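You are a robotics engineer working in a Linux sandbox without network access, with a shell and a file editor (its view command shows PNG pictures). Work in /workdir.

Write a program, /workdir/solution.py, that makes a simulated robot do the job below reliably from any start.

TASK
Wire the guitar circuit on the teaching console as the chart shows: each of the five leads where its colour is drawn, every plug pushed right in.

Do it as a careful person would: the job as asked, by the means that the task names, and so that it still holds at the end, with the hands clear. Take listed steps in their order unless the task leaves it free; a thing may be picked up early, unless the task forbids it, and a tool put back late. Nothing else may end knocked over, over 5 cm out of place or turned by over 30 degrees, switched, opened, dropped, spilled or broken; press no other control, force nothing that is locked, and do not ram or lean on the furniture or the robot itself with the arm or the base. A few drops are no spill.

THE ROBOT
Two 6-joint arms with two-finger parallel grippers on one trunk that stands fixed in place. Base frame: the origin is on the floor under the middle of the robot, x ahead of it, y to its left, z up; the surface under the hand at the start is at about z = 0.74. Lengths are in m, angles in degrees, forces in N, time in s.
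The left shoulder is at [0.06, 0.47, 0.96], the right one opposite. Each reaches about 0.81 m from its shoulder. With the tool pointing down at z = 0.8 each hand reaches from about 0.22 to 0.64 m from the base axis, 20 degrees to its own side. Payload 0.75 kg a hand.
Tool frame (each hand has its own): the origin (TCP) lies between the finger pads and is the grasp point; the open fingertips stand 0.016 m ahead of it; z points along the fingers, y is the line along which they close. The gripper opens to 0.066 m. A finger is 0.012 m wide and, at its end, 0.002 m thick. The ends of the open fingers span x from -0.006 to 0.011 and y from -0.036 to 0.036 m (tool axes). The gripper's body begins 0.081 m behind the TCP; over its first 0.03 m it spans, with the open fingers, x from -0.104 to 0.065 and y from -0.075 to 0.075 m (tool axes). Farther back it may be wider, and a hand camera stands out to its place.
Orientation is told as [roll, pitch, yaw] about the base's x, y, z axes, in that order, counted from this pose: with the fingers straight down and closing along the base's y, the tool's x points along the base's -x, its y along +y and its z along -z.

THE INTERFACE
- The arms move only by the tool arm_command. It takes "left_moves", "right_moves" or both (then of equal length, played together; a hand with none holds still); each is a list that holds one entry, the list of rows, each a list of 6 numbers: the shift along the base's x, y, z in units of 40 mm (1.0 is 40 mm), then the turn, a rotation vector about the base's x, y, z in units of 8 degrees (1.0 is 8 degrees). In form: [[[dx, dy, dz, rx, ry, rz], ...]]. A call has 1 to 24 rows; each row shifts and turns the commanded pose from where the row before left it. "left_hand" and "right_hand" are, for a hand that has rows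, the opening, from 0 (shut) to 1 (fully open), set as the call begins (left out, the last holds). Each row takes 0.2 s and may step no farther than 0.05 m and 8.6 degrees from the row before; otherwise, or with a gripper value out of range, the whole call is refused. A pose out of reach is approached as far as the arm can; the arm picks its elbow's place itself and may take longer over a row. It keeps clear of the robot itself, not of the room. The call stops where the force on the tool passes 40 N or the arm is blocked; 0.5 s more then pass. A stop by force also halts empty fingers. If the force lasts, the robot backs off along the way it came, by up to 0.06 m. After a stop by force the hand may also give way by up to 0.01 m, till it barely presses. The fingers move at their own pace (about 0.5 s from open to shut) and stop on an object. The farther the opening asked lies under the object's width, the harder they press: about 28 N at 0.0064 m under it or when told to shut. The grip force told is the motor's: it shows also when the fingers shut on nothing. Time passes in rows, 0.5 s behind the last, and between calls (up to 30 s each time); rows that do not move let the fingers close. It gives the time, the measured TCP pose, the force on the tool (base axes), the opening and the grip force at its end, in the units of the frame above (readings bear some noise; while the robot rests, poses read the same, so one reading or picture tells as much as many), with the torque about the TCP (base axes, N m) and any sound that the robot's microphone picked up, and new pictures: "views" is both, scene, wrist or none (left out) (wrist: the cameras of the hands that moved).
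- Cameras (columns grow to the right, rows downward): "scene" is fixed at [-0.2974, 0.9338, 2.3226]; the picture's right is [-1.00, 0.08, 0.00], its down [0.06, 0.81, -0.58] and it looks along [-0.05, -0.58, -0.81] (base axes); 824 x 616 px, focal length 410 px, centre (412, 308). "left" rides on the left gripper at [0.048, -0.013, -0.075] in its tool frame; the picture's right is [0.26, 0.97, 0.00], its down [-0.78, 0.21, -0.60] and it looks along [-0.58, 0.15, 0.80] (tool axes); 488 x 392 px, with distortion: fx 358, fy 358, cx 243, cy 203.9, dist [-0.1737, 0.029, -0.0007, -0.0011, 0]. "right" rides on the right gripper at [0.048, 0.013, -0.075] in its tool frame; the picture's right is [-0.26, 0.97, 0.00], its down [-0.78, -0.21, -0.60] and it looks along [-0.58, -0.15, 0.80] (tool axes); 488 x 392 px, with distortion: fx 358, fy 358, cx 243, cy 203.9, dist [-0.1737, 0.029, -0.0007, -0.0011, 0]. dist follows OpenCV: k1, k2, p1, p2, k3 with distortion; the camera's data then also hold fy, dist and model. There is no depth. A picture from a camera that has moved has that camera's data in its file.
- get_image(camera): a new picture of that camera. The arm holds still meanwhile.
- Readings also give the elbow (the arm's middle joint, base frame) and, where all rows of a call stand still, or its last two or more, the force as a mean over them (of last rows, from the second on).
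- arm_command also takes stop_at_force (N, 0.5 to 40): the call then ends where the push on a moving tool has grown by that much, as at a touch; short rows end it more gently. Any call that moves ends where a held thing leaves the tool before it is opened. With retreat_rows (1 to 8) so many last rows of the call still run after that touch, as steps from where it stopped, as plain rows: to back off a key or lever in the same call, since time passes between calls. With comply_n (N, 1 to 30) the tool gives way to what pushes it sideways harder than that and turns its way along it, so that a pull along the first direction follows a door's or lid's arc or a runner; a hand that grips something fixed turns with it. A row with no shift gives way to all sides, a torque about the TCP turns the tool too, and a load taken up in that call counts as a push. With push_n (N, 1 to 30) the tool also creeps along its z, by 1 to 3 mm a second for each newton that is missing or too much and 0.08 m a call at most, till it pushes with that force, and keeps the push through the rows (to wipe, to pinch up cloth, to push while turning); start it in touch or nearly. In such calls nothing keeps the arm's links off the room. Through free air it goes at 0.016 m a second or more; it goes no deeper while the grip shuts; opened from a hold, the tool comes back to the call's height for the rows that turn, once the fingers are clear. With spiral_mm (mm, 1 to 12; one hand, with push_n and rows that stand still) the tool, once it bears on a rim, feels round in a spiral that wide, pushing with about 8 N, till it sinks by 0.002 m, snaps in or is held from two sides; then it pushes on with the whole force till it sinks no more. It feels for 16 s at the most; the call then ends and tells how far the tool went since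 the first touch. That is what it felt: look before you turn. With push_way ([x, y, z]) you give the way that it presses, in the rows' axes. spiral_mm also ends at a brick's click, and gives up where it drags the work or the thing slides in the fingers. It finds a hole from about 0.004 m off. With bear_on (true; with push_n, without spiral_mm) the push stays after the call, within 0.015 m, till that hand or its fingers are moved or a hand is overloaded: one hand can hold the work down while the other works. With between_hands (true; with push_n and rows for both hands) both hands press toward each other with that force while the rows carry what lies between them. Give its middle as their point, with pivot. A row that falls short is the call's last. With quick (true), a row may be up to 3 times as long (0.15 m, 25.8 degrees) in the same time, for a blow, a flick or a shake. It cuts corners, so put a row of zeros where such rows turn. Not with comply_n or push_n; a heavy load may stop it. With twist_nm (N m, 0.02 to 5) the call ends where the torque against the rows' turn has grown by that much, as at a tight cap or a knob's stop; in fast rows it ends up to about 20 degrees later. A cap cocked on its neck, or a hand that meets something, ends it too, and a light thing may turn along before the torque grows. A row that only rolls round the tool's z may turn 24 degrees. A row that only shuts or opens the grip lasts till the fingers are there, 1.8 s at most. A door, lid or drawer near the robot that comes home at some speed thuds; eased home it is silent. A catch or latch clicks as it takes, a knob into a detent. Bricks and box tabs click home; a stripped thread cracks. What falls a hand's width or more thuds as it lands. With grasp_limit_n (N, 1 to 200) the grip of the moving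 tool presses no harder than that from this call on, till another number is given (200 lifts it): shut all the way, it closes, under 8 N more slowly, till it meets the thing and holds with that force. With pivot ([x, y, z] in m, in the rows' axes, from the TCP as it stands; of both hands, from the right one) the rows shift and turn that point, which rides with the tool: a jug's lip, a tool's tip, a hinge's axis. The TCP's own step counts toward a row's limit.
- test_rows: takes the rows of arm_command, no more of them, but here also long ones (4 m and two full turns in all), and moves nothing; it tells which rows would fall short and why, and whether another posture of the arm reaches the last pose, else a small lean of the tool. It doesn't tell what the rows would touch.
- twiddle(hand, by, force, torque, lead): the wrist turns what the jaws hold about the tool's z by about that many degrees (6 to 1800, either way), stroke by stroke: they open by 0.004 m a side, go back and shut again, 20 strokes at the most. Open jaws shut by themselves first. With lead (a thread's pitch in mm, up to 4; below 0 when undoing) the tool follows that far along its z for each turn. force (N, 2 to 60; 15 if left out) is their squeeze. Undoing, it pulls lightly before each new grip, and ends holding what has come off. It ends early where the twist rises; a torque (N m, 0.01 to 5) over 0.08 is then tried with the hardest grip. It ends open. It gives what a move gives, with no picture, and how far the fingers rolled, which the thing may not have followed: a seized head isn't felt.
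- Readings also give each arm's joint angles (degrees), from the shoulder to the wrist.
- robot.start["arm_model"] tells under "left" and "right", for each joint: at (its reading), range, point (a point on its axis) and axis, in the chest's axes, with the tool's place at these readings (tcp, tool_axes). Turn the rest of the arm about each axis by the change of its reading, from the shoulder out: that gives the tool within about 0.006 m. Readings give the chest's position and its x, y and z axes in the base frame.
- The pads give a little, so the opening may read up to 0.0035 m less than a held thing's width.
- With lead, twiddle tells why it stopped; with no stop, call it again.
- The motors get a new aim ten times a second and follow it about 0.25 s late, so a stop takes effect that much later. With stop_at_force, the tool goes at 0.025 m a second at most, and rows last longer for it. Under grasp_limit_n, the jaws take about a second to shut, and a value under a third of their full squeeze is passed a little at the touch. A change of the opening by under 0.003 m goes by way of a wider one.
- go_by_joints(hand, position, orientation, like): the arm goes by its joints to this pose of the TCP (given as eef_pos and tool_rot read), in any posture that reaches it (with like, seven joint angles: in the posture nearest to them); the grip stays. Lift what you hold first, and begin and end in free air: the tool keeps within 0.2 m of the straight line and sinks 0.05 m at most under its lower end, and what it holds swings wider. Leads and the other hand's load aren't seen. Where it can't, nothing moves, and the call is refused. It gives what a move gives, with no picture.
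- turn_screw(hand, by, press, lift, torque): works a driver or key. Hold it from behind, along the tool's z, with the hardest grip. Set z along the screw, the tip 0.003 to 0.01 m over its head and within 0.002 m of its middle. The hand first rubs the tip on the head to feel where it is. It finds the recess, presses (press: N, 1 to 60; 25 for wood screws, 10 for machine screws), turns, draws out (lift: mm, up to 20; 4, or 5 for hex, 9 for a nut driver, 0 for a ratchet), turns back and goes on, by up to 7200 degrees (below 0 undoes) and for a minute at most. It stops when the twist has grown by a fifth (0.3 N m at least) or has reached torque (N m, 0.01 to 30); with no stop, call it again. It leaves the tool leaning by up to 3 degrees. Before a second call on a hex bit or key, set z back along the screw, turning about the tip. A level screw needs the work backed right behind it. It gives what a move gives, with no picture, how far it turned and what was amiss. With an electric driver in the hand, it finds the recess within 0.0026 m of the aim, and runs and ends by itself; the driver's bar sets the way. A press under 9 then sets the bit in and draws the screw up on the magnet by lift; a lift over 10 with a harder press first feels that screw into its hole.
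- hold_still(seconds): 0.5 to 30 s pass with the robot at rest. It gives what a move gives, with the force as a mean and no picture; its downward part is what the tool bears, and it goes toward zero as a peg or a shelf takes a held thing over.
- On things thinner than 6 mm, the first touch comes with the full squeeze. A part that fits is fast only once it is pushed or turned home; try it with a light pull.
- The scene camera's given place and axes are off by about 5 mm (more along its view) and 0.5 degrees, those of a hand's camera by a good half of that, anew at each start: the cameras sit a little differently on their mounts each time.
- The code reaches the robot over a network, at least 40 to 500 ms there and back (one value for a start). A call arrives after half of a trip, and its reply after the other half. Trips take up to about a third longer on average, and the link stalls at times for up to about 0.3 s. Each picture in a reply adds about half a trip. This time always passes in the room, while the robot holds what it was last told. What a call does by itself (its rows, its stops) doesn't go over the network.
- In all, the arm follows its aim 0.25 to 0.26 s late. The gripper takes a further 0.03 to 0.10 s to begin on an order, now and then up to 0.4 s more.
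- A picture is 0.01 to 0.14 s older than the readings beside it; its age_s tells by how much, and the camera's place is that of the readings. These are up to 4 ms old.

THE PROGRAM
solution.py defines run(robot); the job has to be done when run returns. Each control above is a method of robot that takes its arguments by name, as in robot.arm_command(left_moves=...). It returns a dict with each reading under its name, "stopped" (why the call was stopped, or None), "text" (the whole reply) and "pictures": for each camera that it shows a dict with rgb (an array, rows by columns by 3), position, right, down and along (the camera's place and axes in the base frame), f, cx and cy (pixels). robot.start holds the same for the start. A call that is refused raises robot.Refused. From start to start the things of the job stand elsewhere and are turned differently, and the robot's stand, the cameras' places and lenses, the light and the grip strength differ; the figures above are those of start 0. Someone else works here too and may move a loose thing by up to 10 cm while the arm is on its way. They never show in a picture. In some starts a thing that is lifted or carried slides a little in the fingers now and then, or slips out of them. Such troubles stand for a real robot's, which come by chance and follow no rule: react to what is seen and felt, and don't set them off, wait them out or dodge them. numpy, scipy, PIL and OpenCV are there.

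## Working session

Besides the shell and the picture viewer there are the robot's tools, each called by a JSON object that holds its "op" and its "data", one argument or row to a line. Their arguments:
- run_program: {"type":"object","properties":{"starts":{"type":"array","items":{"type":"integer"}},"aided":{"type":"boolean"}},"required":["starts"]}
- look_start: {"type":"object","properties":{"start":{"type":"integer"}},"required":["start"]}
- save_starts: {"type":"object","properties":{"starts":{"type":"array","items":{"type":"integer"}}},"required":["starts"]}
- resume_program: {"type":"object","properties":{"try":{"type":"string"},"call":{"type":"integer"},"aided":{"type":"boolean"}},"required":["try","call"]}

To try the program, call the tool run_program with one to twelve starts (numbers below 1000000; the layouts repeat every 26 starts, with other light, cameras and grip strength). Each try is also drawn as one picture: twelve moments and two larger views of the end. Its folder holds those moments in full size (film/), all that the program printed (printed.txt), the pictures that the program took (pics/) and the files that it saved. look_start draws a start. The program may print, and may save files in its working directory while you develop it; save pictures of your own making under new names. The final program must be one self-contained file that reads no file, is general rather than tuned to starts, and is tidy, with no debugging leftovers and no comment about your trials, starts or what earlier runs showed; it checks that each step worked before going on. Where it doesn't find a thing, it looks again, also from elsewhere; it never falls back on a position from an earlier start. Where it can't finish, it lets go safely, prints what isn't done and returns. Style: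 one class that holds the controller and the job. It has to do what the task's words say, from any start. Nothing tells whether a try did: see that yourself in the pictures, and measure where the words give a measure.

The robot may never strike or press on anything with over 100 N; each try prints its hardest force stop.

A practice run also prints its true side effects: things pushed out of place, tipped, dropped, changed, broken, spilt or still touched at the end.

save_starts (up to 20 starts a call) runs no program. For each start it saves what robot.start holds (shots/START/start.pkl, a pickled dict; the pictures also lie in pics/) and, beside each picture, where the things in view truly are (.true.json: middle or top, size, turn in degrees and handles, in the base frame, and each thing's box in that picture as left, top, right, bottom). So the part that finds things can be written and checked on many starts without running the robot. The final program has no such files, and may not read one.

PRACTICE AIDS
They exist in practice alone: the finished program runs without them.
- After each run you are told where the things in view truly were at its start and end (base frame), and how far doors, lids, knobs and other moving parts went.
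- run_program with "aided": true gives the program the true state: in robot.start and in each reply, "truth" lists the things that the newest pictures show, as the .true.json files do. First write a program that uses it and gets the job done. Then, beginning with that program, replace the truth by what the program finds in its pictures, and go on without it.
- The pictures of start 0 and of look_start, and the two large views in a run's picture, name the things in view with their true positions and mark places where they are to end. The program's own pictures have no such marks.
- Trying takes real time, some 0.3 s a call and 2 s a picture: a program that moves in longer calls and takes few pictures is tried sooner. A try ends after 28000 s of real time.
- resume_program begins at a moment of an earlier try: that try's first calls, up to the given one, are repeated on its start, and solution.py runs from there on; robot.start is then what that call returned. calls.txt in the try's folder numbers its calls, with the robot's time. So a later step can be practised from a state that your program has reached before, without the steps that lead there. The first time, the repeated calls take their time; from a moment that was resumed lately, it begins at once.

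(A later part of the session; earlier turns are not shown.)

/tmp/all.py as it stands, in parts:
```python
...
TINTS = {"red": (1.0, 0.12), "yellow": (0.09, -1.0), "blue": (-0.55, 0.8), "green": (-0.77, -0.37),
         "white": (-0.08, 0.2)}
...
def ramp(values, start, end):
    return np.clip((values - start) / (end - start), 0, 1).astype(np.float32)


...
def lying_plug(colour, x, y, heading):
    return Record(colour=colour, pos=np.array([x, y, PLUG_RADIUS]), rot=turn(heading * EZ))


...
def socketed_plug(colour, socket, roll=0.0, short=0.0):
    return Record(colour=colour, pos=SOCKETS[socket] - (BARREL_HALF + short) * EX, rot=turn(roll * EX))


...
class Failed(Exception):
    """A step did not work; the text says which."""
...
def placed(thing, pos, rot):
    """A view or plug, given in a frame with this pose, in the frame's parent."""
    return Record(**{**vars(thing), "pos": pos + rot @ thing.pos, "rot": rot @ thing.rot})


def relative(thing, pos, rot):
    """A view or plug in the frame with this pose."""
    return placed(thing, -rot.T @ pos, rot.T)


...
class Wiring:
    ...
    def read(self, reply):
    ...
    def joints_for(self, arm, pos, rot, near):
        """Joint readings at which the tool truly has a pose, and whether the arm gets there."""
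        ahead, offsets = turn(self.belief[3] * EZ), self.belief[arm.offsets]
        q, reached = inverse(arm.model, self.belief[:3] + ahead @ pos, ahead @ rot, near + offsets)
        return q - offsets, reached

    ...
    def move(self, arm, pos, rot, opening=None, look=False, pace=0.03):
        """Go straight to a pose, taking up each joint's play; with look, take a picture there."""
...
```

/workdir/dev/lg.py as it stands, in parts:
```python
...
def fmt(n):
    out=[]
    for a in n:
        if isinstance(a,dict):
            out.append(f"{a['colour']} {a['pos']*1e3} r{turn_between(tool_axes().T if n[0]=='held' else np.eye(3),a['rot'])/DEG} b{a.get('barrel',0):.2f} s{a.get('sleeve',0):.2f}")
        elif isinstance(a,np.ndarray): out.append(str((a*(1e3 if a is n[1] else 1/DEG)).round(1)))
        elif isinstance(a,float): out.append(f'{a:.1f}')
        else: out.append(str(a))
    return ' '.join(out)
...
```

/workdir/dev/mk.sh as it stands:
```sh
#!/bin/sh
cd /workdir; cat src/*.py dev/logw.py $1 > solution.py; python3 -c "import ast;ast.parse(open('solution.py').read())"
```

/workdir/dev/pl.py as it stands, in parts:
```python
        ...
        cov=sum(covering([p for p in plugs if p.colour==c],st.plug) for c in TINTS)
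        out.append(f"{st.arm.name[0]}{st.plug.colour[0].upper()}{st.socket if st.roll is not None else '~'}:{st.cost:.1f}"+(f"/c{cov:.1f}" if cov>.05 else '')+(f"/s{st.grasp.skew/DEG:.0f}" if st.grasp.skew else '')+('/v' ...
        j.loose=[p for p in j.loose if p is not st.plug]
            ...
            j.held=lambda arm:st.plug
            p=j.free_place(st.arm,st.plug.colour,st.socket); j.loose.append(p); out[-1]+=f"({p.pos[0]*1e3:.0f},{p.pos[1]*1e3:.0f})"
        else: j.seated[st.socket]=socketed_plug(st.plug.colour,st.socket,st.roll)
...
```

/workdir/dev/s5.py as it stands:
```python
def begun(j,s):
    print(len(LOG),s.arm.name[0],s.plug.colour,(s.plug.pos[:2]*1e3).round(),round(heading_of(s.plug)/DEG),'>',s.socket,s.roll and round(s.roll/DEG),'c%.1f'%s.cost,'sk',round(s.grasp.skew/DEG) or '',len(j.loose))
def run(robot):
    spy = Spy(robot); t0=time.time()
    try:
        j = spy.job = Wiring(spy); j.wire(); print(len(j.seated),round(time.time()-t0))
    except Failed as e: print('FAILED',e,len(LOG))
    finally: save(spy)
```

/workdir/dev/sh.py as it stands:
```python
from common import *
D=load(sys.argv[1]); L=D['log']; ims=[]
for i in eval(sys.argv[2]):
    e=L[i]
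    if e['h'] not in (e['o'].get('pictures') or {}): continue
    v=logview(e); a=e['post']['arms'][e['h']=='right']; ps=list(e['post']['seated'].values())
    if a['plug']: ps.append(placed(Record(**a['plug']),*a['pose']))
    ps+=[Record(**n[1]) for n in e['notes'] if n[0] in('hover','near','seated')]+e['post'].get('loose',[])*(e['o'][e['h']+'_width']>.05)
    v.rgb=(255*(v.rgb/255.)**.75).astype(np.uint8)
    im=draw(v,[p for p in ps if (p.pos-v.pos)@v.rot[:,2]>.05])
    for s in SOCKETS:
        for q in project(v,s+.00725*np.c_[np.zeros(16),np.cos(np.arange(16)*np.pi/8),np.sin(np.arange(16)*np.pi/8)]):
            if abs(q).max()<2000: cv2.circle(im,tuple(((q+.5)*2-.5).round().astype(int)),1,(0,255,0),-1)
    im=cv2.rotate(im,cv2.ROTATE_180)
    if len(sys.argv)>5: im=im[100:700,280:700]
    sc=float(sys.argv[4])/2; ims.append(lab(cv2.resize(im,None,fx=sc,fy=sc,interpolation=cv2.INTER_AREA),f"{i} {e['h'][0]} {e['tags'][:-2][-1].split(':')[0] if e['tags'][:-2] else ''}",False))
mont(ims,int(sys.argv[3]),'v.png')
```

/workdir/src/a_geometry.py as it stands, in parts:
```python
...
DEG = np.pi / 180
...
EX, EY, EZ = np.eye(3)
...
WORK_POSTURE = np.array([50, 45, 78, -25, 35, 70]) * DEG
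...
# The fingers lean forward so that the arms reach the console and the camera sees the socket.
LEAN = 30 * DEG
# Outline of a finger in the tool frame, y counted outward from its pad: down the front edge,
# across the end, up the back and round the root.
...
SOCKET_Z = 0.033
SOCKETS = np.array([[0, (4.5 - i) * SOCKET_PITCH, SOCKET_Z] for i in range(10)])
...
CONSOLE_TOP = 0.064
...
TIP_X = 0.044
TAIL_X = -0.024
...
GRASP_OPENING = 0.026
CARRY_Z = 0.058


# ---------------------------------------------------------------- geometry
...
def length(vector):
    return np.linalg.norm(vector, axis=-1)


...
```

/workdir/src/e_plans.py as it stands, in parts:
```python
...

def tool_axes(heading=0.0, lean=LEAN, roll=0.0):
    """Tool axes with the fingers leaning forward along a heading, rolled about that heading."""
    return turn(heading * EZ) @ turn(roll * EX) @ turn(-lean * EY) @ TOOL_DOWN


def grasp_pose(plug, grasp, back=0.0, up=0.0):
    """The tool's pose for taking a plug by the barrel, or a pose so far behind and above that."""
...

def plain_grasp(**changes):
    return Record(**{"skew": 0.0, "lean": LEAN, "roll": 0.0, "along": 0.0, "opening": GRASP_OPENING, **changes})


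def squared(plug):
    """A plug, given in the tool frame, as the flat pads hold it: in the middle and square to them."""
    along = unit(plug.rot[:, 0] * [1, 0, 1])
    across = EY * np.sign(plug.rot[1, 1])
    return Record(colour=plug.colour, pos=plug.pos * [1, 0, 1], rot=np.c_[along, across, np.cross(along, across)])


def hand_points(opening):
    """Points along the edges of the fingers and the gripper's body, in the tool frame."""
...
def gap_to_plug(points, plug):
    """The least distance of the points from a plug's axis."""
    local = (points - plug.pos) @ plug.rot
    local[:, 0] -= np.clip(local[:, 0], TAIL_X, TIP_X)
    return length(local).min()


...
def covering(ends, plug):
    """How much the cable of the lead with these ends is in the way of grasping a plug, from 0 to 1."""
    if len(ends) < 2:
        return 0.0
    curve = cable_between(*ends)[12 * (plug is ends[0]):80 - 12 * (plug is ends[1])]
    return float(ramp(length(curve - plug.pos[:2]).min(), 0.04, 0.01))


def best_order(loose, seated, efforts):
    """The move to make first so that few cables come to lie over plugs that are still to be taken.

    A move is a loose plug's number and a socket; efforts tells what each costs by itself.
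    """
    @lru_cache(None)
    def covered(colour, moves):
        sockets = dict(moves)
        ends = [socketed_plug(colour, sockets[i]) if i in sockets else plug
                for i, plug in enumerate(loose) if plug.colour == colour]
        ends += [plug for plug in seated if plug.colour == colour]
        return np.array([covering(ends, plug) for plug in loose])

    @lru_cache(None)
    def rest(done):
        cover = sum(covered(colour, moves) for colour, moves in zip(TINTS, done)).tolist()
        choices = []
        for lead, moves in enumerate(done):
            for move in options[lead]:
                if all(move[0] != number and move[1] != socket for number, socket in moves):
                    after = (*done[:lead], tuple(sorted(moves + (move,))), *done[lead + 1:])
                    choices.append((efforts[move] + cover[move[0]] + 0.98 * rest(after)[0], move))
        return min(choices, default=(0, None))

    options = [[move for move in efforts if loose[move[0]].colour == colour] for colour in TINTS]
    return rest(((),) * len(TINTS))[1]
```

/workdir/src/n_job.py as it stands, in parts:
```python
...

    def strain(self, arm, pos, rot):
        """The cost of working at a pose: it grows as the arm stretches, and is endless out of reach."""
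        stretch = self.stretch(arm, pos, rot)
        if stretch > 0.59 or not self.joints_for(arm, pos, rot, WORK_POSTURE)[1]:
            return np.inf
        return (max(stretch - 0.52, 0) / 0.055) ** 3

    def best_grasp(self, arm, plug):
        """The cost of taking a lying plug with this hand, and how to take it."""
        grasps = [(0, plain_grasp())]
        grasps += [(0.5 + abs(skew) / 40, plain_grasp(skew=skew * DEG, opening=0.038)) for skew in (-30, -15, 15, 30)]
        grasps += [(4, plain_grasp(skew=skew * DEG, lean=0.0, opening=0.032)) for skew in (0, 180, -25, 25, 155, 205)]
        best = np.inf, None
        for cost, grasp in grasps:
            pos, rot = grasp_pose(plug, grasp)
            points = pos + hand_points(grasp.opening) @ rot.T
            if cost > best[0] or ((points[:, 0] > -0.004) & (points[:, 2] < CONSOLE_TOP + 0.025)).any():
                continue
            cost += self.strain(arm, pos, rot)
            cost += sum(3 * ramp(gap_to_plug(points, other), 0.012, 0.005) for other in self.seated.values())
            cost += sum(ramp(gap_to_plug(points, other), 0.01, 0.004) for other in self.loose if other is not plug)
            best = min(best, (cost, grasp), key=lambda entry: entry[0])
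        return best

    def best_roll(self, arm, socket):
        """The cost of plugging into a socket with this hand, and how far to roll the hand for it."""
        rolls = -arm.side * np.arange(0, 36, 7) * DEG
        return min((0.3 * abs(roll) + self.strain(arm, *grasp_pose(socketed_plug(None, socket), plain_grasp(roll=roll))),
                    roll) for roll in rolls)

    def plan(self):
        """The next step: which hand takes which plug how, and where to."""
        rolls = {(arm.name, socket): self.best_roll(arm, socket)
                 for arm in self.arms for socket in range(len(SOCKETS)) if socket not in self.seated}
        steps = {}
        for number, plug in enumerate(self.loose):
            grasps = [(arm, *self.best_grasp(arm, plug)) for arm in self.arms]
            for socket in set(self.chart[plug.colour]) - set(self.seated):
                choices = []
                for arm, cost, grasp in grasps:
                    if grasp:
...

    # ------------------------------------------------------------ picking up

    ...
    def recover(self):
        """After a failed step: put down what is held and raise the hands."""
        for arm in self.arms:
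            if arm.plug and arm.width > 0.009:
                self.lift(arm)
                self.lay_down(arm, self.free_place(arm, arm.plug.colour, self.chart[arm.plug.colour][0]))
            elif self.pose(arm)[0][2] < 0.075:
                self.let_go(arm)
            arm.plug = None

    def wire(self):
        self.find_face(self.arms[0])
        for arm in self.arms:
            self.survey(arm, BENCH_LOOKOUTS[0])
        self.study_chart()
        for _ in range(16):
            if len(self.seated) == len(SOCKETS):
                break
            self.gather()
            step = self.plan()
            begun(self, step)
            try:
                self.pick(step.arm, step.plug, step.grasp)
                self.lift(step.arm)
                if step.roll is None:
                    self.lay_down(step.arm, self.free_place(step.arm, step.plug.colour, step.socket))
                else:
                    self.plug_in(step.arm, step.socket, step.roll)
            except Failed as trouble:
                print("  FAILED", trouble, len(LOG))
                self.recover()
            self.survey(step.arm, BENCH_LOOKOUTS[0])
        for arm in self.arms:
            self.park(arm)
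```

View /workdir/dev/v.png

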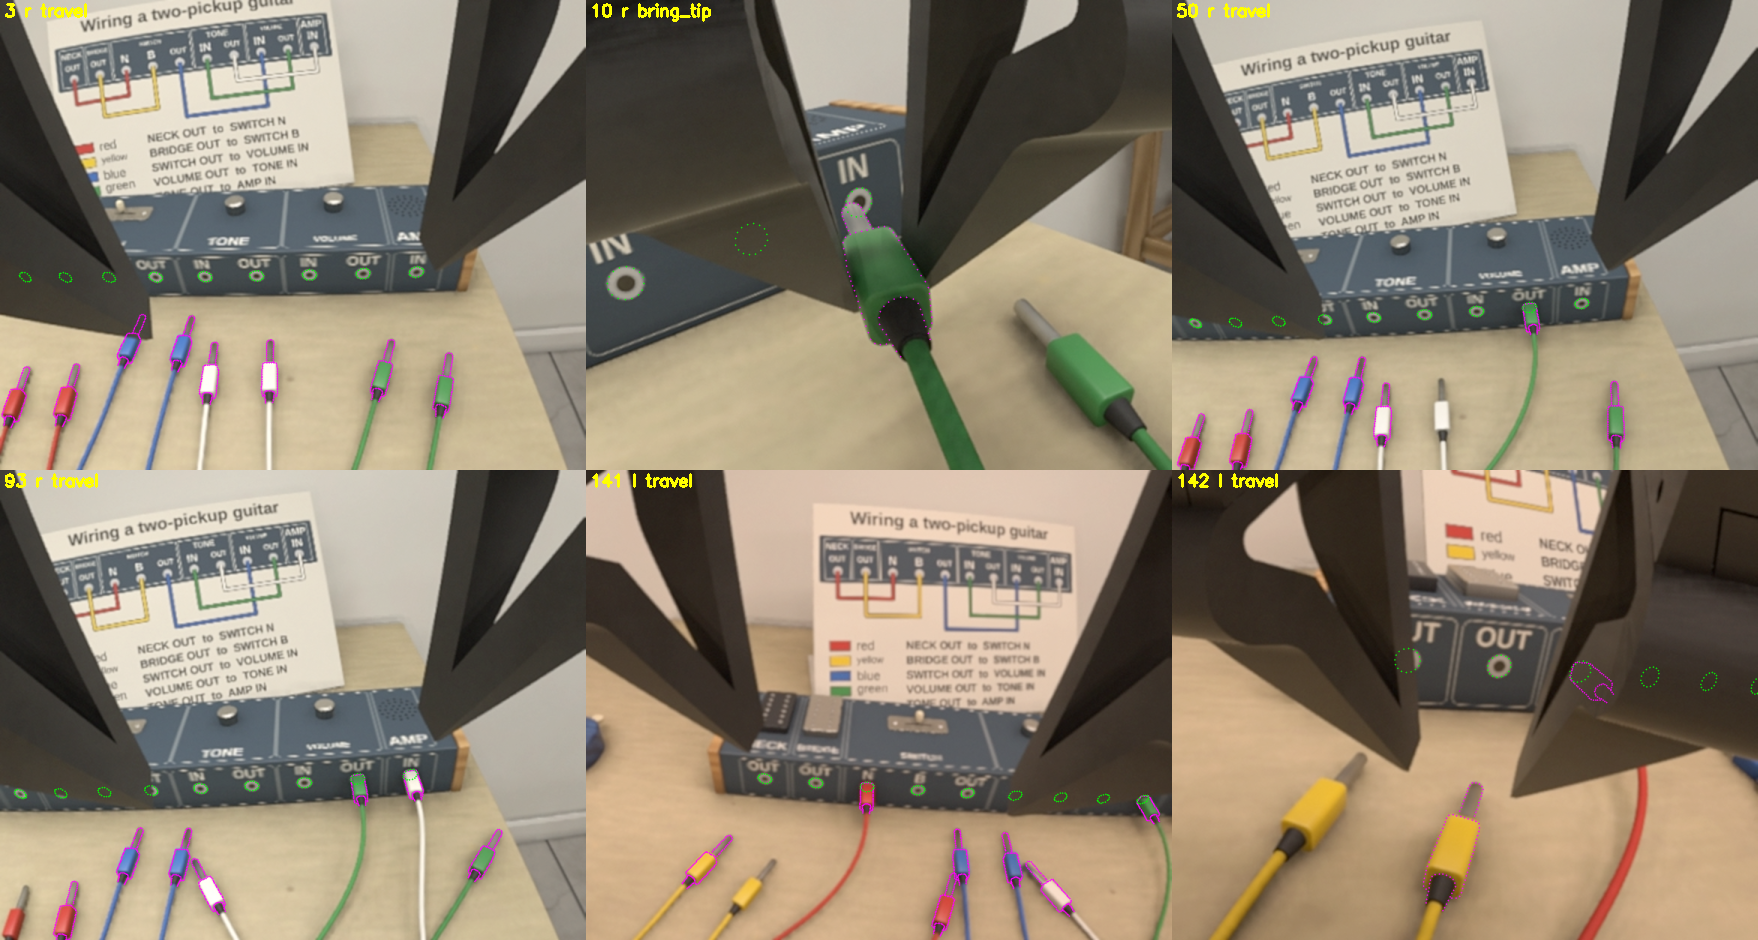

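```bash
cd /workdir; python3 - <<'E'
import re
def sub(f,a,b,n=1):
    s=open(f).read(); assert s.count(a)>=1,(f,a); s=s.replace(a,b) if n==0 else s.replace(a,b,n); open(f,'w').write(s)
sub('src/a_geometry.py',"LEAN = 30 * DEG\n","LEANS = np.array([30, 22, 14]) * DEG\n")
sub('src/e_plans.py',"def tool_axes(heading=0.0, lean=LEAN, roll=0.0):","def tool_axes(heading, lean, roll=0.0):")
sub('src/e_plans.py','''def plain_grasp(**changes):
    return Record(**{"skew": 0.0, "lean": LEAN, "roll": 0.0, "along": 0.0, "opening": GRASP_OPENING, **changes})
''','''def grasp_with(lean, skew=0.0, roll=0.0, along=0.0, opening=GRASP_OPENING):
    """A way to hold a plug: the fingers' lean, their turn against it, and their place along it."""
    return Record(lean=lean, skew=skew, roll=roll, along=along, opening=opening)
''')
sub('src/e_plans.py','''                    choices.append((efforts[move] + cover[move[0]] + 0.98 * rest(after)[0], move))
''','''                    waiting = exposed[move[0]] * sum(map(len, done))
                    choices.append((efforts[move] + cover[move[0]] + waiting + 0.98 * rest(after)[0], move))
''')
sub('src/e_plans.py','''    options = [[move''','''    exposed = [0.4 * float(ramp(abs(plug.pos[1]), 0.22, 0.28)) for plug in loose]
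    options = [[move''')
sub('src/e_plans.py','''    A move is a loose plug's number and a socket; efforts tells what each costs by itself.
''','''    A move is a loose plug's number and a socket; efforts tells what each costs by itself.
    Plugs far out to the side go early, before other cables can sweep them off the bench.
''')
s=open('src/n_job.py').read()
a=s.index('    def strain('); b=s.index('    # ------------------------------------------------------------ picking up')
new='''    def strain(self, arm, pos, rot):
        """The cost of working at a pose: it grows as the arm stretches or the wrist straightens."""
        stretch = self.stretch(arm, pos, rot)
        if stretch > 0.59:
            return np.inf
        q, reached = self.joints_for(arm, pos, rot, WORK_POSTURE)
        bend = q[4] * np.cos(q[3]) / DEG
        if not reached or bend < 6:
            return np.inf
        return (max(stretch - 0.52, 0) / 0.055) ** 3 + (max(22 - bend, 0) / 12) ** 2

    def best_grasp(self, arm, plug, lean):
        """The cost of taking a lying plug with this hand and lean, and how to take it."""
        grasps = [(0, grasp_with(lean)), (0.2, grasp_with(lean, opening=0.021))]
        grasps += [(0.5 + abs(skew) / 40, grasp_with(lean, skew * DEG, opening=0.038)) for skew in (-15, 15, -30, 30)]
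        if not lean:
            grasps += [(cost + 1, grasp_with(lean, grasp.skew + np.pi, opening=grasp.opening)) for cost, grasp in grasps]
        best = np.inf, None
        for cost, grasp in grasps:
            pos, rot = grasp_pose(plug, grasp)
            points = pos + hand_points(grasp.opening) @ rot.T
            if cost > best[0] or ((points[:, 0] > -0.004) & (points[:, 2] < CONSOLE_TOP + 0.025)).any():
                continue
            cost += self.strain(arm, pos, rot)
            cost += sum(3 * ramp(gap_to_plug(points, other), 0.012, 0.005) for other in self.seated.values())
            cost += sum(ramp(gap_to_plug(points, other), 0.01, 0.004) for other in self.loose if other is not plug)
            best = min(best, (cost, grasp), key=lambda entry: entry[0])
        return best

    def best_roll(self, arm, socket, lean):
        """The cost of plugging into a socket with this hand and lean, and how far to roll the hand."""
        choices = []
        for roll in -arm.side * np.arange(0, 36, 7) * DEG:
            pos, rot = grasp_pose(socketed_plug(None, socket), grasp_with(lean, roll=roll))
            strain = max(self.strain(arm, pos + shift, rot) for shift in (0, [-0.085, 0, CARRY_Z - SOCKET_Z]))
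            choices.append((0.3 * abs(roll) + 0.5 * (LEANS[0] - lean) + strain, roll))
        return min(choices)

    def plan(self):
        """The next step: which hand takes which plug how, and into which socket or back to the bench."""
        empty = set(range(len(SOCKETS))) - set(self.seated)
        rolls = {(arm.name, socket, lean): self.best_roll(arm, socket, lean)
                 for arm, socket, lean in product(self.arms, empty, LEANS)}
        steps = {}
        for (number, plug), arm, lean in product(enumerate(self.loose), self.arms, (*LEANS, 0.0)):
            taking, grasp = self.best_grasp(arm, plug, lean)
            for socket in empty & set(self.chart[plug.colour]) if grasp else ():
                plugging, roll = rolls.get((arm.name, socket, lean), (np.inf, None))
                relay = RELAY_COST if lean else 2 * RELAY_COST
                step = Record(arm=arm, plug=plug, grasp=grasp, socket=socket, cost=taking + min(plugging, relay),
                              roll=roll if plugging < relay else None)
                if (number, socket) not in steps or step.cost < steps[number, socket].cost:
                    steps[number, socket] = step
        if not steps:
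            raise Failed("no loose plug is in sight and in reach")
        efforts = {move: step.cost for move, step in steps.items()}
        return steps[best_order(self.loose, list(self.seated.values()), efforts)]

    def free_place(self, arm, socket):
        """Where to lay the held plug so that it is easy to take on to its socket."""
        taker, lean = min(product(self.arms, LEANS), key=lambda way: self.best_roll(way[0], socket, way[1])[0])
        plugs, held = self.loose + list(self.seated.values()), self.held(arm)
        leads = [[plug for plug in plugs if plug.colour == each] for each in TINTS]
        hand = relative(Record(pos=np.zeros(3), rot=np.eye(3)), arm.plug.pos, arm.plug.rot)
        places = []
        for x, y in product((-0.075, -0.1, -0.125, -0.15), np.arange(-0.24, 0.25, 0.02)):
            place = lying_plug(held.colour, x, y, 0)
            laying, axis = placed(hand, place.pos, place.rot), place.pos + np.outer(np.linspace(TAIL_X, TIP_X, 5), EX)
            cost = self.strain(arm, laying.pos, laying.rot) + self.strain(taker, *grasp_pose(place, grasp_with(lean)))
            cost += 2 * length(place.pos - held.pos) + sum(covering(ends, place) for ends in leads)
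            cost += sum(2 * ramp(gap_to_plug(axis, other), 0.035, 0.012) for other in self.loose)
            places.append((cost, length(place.pos - held.pos), place))
        return min(places, key=lambda entry: entry[:2])[2]

'''
s=s[:a]+new+s[b:]
s=s.replace("self.free_place(arm, arm.plug.colour, self.chart[arm.plug.colour][0])","self.free_place(arm, self.chart[arm.plug.colour][0])").replace("self.free_place(step.arm, step.plug.colour, step.socket)","self.free_place(step.arm, step.socket)")
open('src/n_job.py','w').write(s)
sub('src/a_geometry.py',"CARRY_Z = 0.058\n","CARRY_Z = 0.058\nRELAY_COST = 2.5\n")
sub('dev/pl.py',"+('/v' if not st.grasp.lean else '')","+(f'/L{st.grasp.lean/DEG:.0f}' if st.grasp.lean<29*DEG else '')")
sub('dev/pl.py',"            p=j.free_place(st.arm,st.plug.colour,st.socket)","            st.arm.plug=squared(relative(st.plug,*grasp_pose(st.plug,st.grasp))); p=j.free_place(st.arm,st.socket)")
sub('dev/lg.py',"tool_axes().T","tool_axes(0,30*DEG).T")
sub('dev/s5.py',"'sk',round(s.grasp.skew/DEG) or '',","'L',round(s.grasp.lean/DEG),round(s.grasp.skew/DEG) or '',")
E
cd dev; (python3 pl.py "range(13)" > /tmp/a.txt &  python3 pl.py "range(13,26)" > /tmp/b.txt; wait); cat /tmp/a.txt /tmp/b.txt
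```

```text
26 [0.54 0.04 0.74] dict_keys(['colour', 'pos', 'rot'])
0 y0.04 rG8:0.0 lY1:0.2/L14 lR0:0.1/L22 lY3:0.2/L14 lB4:0.0 lR2:0.1/L22 rW9:0.1/L22 rB7:1.5 rW6:0.1 rG5:0.3/c1.0 25s
1 y-0.16 lY1:0.0 rG5:0.5/L14 lY3:0.4 rW6:0.2/L14 rG8:0.5/L14 rB4:0.1/L22 rR0:0.6/L22 rW9:0.4/c0.3/L14 rR2:0.1/c0.9/L22 rB7:0.1/c0.9/L14 30s
2 y-0.06 lY1:0.2/L14 rG8:0.1/L22 rW9:0.1/L14 rB7:0.0 rW6:0.1/L22 lR0:0.1/c0.1/L22 lR2:0.0 rB4:0.5 rG5:0.0/c0.9 lY3:0.3/c1.1/L22 21s
3 y-0.06 rG5:0.2/L14 lR2:0.0 lY3:0.4/L14 rG8:0.1/L22 rW6:0.1/L22 rW9:0.1/L14 lY1:0.2/L14 lR0:0.2/c0.2 rB7:0.0 rB4:0.1/c1.0 22s
4 y-0.01 rG8:0.2/L14 lY1:0.1/L14 lR0:0.1/L22 lY3:0.2/L14 rG5:0.3/L14 rW6:0.0 lB4:0.0 lR2:0.1/L22 rW9:0.1/L22 rB7:0.0/c0.9 23s
5 y-0.16 lY1:0.2/L22 rW6:0.1/L22 rG5:0.2/L14 rW9:0.1/c0.3/L14 rB7:0.1/c0.3/L22 rG8:0.2/L14 lR0:1.2/s-15 rR2:0.2 rB4:0.0 lY3:0.9/c1.0 24s
6 y0.04 rG5:0.5/L14 lY1:0.1/L14 rW6:0.1 rG8:0.1/L14 rW9:0.1/L22 lB4:0.1/L22 lR0:0.1/L22 lY3:0.1/c0.9/L22 lR2:0.1/L22 rB7:0.8/c0.7 23s
7 y-0.06 lY3:0.3/L22 rG8:0.1/L22 rW9:0.1/L22 rB7:0.1/L22 rG5:0.0/c0.4 lR2:0.0 lY1:0.1/L22 rW6:0.0 rB4:0.2 lR0:0.0/c0.9 22s
8 y-0.16 rG5:0.1/L14 lY3:1.1/c0.2 lY1:0.2/L22 lR0:0.0 rW6:0.1/L22 rG8:0.2/L14 rW9:0.1/L14 rB7:0.1/c0.1/L22 rB4:0.0/c0.1 rR2:0.1/c0.7 26s
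9 y-0.16 lY3:1.0 rG5:0.2/L14 rG8:0.5/L14 lY1:0.1 rB4:0.0 rW6:0.1/L14 rW9:0.1/L14 lR0:0.0/c0.7 rR2:0.1/c0.6 rB7:0.1/c1.0/L22 28s
10 y-0.06 lY1:0.0 rB4:0.2 rG5:0.0 rG8:0.1/L22 lR0:0.0 rW9:0.1/L22 rB7:0.1/c0.4/L22 rW6:0.0 rR2:0.9 lY3:0.1/c0.9 23s
11 y-0.06 lY1:0.1/L22 rG8:0.1/L14 lY3:0.2/L22 rG5:0.2/L14 rW6:0.1/L22 rW9:0.1/L22 lR0:0.0/c0.3 rB7:0.1/c0.3 lR2:0.0/c0.4 lB4:0.5/c0.2 25s
12 y-0.06 rG5:0.2/L14 lY1:0.1/L22 lR0:0.0/c0.3 lY3:0.3/L22 rG8:0.1/L14 rW9:0.1/L14 rB7:0.0 lR2:0.1/L22 rW6:0.1/c0.2/L22 rB4:0.4/c0.8 17s
26 [0.54 0.04 0.74] dict_keys(['colour', 'pos', 'rot'])
13 y-0.06 rG8:0.1/L14 lY1:0.2/L14 lR0:0.1 lY3:0.4/L14 rW6:0.0 rG5:0.2/L14 lR2:0.0 rB4:0.1 rW9:0.1/c0.1/L22 rB7:0.0/c0.7 24s
14 y-0.06 rG8:0.1/L14 lY3:0.4/L14 rB4:0.1 rG5:0.2/L14 lY1:0.1/L22 rW6:0.0 lR0:0.1/L22 rW9:0.1/c0.3/L22 rB7:0.0/c0.6 lR2:0.0/c1.0 24s
15 y-0.16 lY1:0.2 lY3:0.9 rG8:0.1/L14 rB4:0.0 rW6:0.1/L22 rW9:0.1/L14 rB7:0.1/L22 rR2:0.1 rG5:0.2/c1.0/L14 rR0:1.4/c1.0 22s
16 y-0.01 rG8:0.1/L14 lY1:0.1/L14 lR0:0.1/L22 lY3:0.3/L14 rG5:0.3/L14 rW6:0.0 rW9:0.1/L22 lR2:0.0/c0.1 lB4:0.2 rB7:0.0/c0.7 21s
17 y-0.01 lY3:0.3/L14 rG5:0.3/L14 lY1:0.1/L22 rW6:0.0 rG8:0.1/L14 rW9:0.1/L22 lB4:0.2 lR0:0.1/c0.3/L14 lR2:0.1/c0.8/L22 rB7:0.0/c1.0 21s
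18 y-0.11 lY3:0.6/L22 rG8:0.2/L14 lY1:0.1/L22 rB4:0.0 rW9:0.1/L14 rB7:0.1/L22 rW6:0.1/L14 lR0:0.5/L22 rG5:0.1/c1.2/L14 rR2:0.4/c0.9 22s
19 y0.04 lY1:0.1/L14 rG8:0.1/L14 rW9:0.1/L22 rB7:0.0 lB4:0.0 lR0:0.1/L22 rW6:0.1 lY3:0.1/c0.8/L22 lR2:0.1/L22 rG5:0.4/c1.0/L22 24s
20 y0.04 lY3:0.2/L14 rG8:0.0 lY1:0.1/L22 rW9:0.1/L22 lB4:0.1 lR0:0.1/c0.1/L22 rW6:0.1/c0.1 rB7:0.0/c0.1 lR2:0.0/c0.8 FAIL 20s
21 y-0.06 lY1:0.0 rB4:0.1 rG5:0.2/L14 rW6:0.1/L22 lR0:0.0/c0.1 rW9:0.1/L14 rG8:0.1/L22 rB7:0.0/c0.4 rR2:0.9 lY3:0.1/c1.0 23s
22 y-0.11 lY3:0.8/L14 rG5:0.2/L14 lY1:0.1/L22 rB4:0.0 rW6:0.1/L22 rW9:0.1/L14 rG8:0.2/L14 lR0:0.0/c0.2 rB7:0.1/c0.9/L22 rR2:0.5/c0.6 25s
23 y0.04 lY3:0.2/L22 rG8:0.1/L22 lB4:0.0 lR2:0.1/L22 rW9:0.1/L22 rW6:0.1 lR0:0.1/c0.9/L14 lY1:0.1/L22 rB7:1.4/s30 rG5:0.3/c1.0 23s
24 y-0.06 lY3:0.3/L22 rG5:0.3/L14 rG8:0.1/L14 lR2:0.0 rW9:0.1/L22 rB7:0.1 lY1:0.1/L22 rW6:0.0 rB4:0.1 lR0:0.0/c0.9 24s
25 y-0.01 lY1:0.1/L14 rG5:0.3/L14 lY3:0.3/L14 rW6:0.0 rG8:0.1/L22 rW9:0.1/L22 rB7:0.0 lR0:0.1/c0.4/L22 lR2:0.0/c0.6 lB4:0.2/c0.5 21s
```

```bash
cd /workdir; dev/mk.sh dev/s5.py
```

```text
(no output)
```

{"op": "run_program", "data": {
  "starts": [0,5,1],
  "aided": true
}}

```text
start 0: the program ran to its end; ended at 908 s after 628 calls; force stops 1, the hardest at 40 N; side effects: none; picture: runs/022_start0/film.png
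truly, at the start (base frame, m): red lead middle [0.275, 0.134, 0.743]; red plug middle [0.401, 0.179, 0.746], turned -82.0 degrees; red plug middle [0.409, 0.125, 0.746], turned -82.0 degrees; yellow lead middle [0.319, 0.356, 0.743]; yellow plug middle [0.449, 0.326, 0.746], turned -115.0 degrees; yellow plug middle [0.427, 0.277, 0.746], turned -115.0 degrees; blue lead middle [0.344, 0.058, 0.743]; blue plug middle [0.476, 0.08, 0.746], turned -92.0 degrees; blue plug middle [0.474, 0.026, 0.746], turned -92.0 degrees; green lead middle [0.31, -0.146, 0.743]; green plug middle [0.442, -0.164, 0.746], turned -109.0 degrees; green plug middle [0.424, -0.215, 0.746], turned -109.0 degrees; white lead middle [0.31, -0.043, 0.743]; white plug middle [0.439, -0.008, 0.746], turned -86.0 degrees; white plug middle [0.442, -0.062, 0.746], turned -86.0 degrees
truly, at the end (base frame, m): red lead middle [0.414, 0.227, 0.765]; red plug middle [0.535, 0.177, 0.772], turned 51.0 degrees; red plug middle [0.536, 0.287, 0.772], turned -90.0 degrees; yellow lead middle [0.424, 0.194, 0.768]; yellow plug middle [0.536, 0.123, 0.772], turned -90.0 degrees; yellow plug middle [0.536, 0.232, 0.772], turned -90.0 degrees; blue lead middle [0.411, -0.015, 0.756]; blue plug middle [0.536, 0.067, 0.772], turned -90.0 degrees; green lead middle [0.348, -0.026, 0.747]; green plug middle [0.448, 0.019, 0.747], turned -91.0 degrees; green plug middle [0.464, 0.039, 0.753], turned -51.0 degrees; white lead middle [0.411, -0.123, 0.755]; wiring chart middle [0.82, 0.063, 0.873], turned -79.0 degrees
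5 r green [-126. -251.] -20 > 8 0.0 c0.0 L 30  10
50 l yellow [-123.  241.] -25 > 1 0.0 c0.2 L 14  9
95 l red [-141.   85.] 8 > 0 0.0 c0.1 L 22  8
140 l yellow [-96. 290.] 9 > 3 -7 c0.2 L 14  7
185 l blue [-74.  41.] -2 > 4 -7 c0.0 L 30  6
231 r white [-107. -104.] 2 > 9 0.0 c0.1 L 22  5
275 l red [-149.  138.] 8 > 2 0.0 c0.1 L 22  4
  FAILED the red plug is no longer there 277
283 r blue [-76. -15.] 5 > 7 0.0 c1.1 L 30 15 4
329 r white [-118.  -60.] 56 > 6 21 c0.2 L 22  3
373 l red [-170.   83.] -59 > 2 0.0 c0.1 L 14  2
419 r green [ -37. -186.] -36 > 5 21 c1.2 L 30 15 1
  FAILED the fingers missed the green plug 425
429 r green [ -38. -186.] -32 > 5 21 c1.2 L 30 15 1
  FAILED the fingers missed the green plug 434
437 r green [ -39. -185.] -30 > 5 21 c0.9 L 30  1
  FAILED the fingers missed the green plug 442
445 r green [ -38. -184.] -32 > 5 21 c1.2 L 30 15 1
  FAILED the green plug does not find its socket 554
561 l green [-125.  -38.] -4 > 5 -14 c0.2 L 30  1
  FAILED the left arm was stopped 618
625 l green [-109.  -25.] -177 > 5 None c6.6 L 0  1
  FAILED the left arm was stopped 627
FAILED the left arm cannot reach its goal 628

start 5: the program ran to its end; ended at 303 s after 182 calls; force stops 2, the hardest at 43 N; side effects: wc red lead b is still touched; picture: runs/022_start5/film.png
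truly, at the start (base frame, m): red lead middle [0.312, -0.081, 0.744]; red plug middle [0.438, -0.021, 0.746], turned -76.0 degrees; red plug middle [0.439, -0.074, 0.746], turned -73.0 degrees; yellow lead middle [0.295, 0.101, 0.743]; yellow plug middle [0.427, 0.083, 0.746], turned -110.0 degrees; yellow plug middle [0.409, 0.032, 0.746], turned -110.0 degrees; blue lead middle [0.274, -0.152, 0.744]; blue plug middle [0.397, -0.128, 0.747], turned -94.0 degrees; blue plug middle [0.412, -0.175, 0.746], turned -90.0 degrees; green lead middle [0.326, -0.407, 0.743]; green plug middle [0.444, -0.344, 0.746], turned -73.0 degrees; green plug middle [0.46, -0.396, 0.746], turned -73.0 degrees; white plug middle [0.411, -0.222, 0.746], turned -95.0 degrees; white plug middle [0.407, -0.276, 0.746], turned -95.0 degrees
truly, at the end (base frame, m): red lead middle [0.39, 0.044, 0.755]; red plug middle [0.459, -0.034, 0.747], turned -148.0 degrees; red plug middle [0.527, 0.088, 0.772], turned -91.0 degrees; yellow lead middle [0.395, 0.035, 0.749]; yellow plug middle [0.536, 0.033, 0.772], turned -90.0 degrees; yellow plug middle [0.506, -0.002, 0.746], turned -88.0 degrees; blue plug middle [0.423, -0.119, 0.746], turned -156.0 degrees; blue plug middle [0.407, -0.183, 0.746], turned -129.0 degrees; green lead middle [0.384, -0.225, 0.764]; green plug middle [0.443, -0.35, 0.746], turned -175.0 degrees; green plug middle [0.536, -0.187, 0.772], turned -90.0 degrees; white plug middle [0.536, -0.242, 0.772], turned -90.0 degrees; white plug middle [0.436, -0.325, 0.746], turned -133.0 degrees; knurled brass nut middle [0.485, 0.44, 0.745], turned -90.0 degrees; wiring chart middle [0.788, -0.199, 0.873], turned -94.0 degrees; hand rest middle [0.482, 0.555, 0.745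], turned 0.0 degrees
5 l yellow [-122.  247.] -19 > 1 -21 c0.2 L 22  10
50 r white [-138.  -60.] -5 > 6 0.0 c0.1 L 22  9
94 r green [ -90. -239.] 17 > 5 0.0 c0.2 L 14  8
140 r red [-111.   84.] 17 > 0 35 c1.5 L 30  7
  FAILED the right arm was stopped 181
FAILED the right arm was stopped 182

start 1: the program ran to its end; ended at 521 s after 299 calls; force stops 1, the hardest at 40 N; side effects: none; picture: runs/022_start1/film.png
truly, at the start (base frame, m): red lead middle [0.282, -0.102, 0.743]; red plug middle [0.38, -0.011, 0.746], turned -59.0 degrees; red plug middle [0.408, -0.057, 0.746], turned -59.0 degrees; yellow lead middle [0.276, 0.085, 0.743]; yellow plug middle [0.397, 0.142, 0.746], turned -77.0 degrees; yellow plug middle [0.41, 0.089, 0.746], turned -77.0 degrees; blue lead middle [0.289, -0.184, 0.743]; blue plug middle [0.408, -0.122, 0.746], turned -74.0 degrees; blue plug middle [0.423, -0.174, 0.746], turned -74.0 degrees; green lead middle [0.299, -0.459, 0.744]; green plug middle [0.424, -0.417, 0.746], turned -83.0 degrees; green plug middle [0.434, -0.466, 0.746], turned -84.0 degrees; white lead middle [0.312, -0.407, 0.744]; white plug middle [0.407, -0.31, 0.746], turned -56.0 degrees; white plug middle [0.434, -0.358, 0.747], turned -56.0 degrees
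truly, at the end (base frame, m): red lead middle [0.287, -0.106, 0.743]; red plug middle [0.383, -0.012, 0.746], turned -46.0 degrees; red plug middle [0.408, -0.057, 0.746], turned -59.0 degrees; yellow lead middle [0.381, -0.054, 0.757]; yellow plug middle [0.486, 0.032, 0.772], turned -90.0 degrees; yellow plug middle [0.486, -0.077, 0.772], turned -91.0 degrees; blue lead middle [0.33, -0.144, 0.752]; blue plug middle [0.486, -0.132, 0.772], turned -90.0 degrees; blue plug middle [0.423, -0.174, 0.746], turned -74.0 degrees; green lead middle [0.377, -0.267, 0.756]; green plug middle [0.486, -0.353, 0.772], turned -90.0 degrees; green plug middle [0.486, -0.188, 0.772], turned -90.0 degrees; white lead middle [0.352, -0.238, 0.75]; white plug middle [0.422, -0.337, 0.746], turned -153.0 degrees; white plug middle [0.486, -0.242, 0.772], turned -90.0 degrees; knurled brass nut middle [0.435, 0.44, 0.745], turned -90.0 degrees
5 l yellow [-103.  300.] 13 > 1 0.0 c0.0 L 30  10
52 r green [ -66. -307.] 6 > 5 0.0 c0.4 L 14  9
98 l yellow [-69. 247.] 58 > 3 -35 c0.9 L 22  8
145 r white [ -61. -202.] 30 > 6 0.0 c0.3 L 14  7
190 r blue [-92.  35.] 16 > 4 0.0 c0.1 L 22  6
  FAILED the fingers missed the blue plug 195
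198 r blue [-91.  33.] 15 > 4 0.0 c0.1 L 22  6
243 r green [-101. -212.] -76 > 8 0.0 c0.1 L 14  5
FAILED the left arm cannot reach its goal 299
```

```bash
ls /workdir/runs | tail -4
```

```text
021_start0
022_start0
022_start1
022_start5
```

```bash
cd /workdir/dev; python3 sh.py 022_start0 "[49,94,139,184,230,274,275,282,328,372,418,419]" 4 1.0
```

```text
(no output)
```

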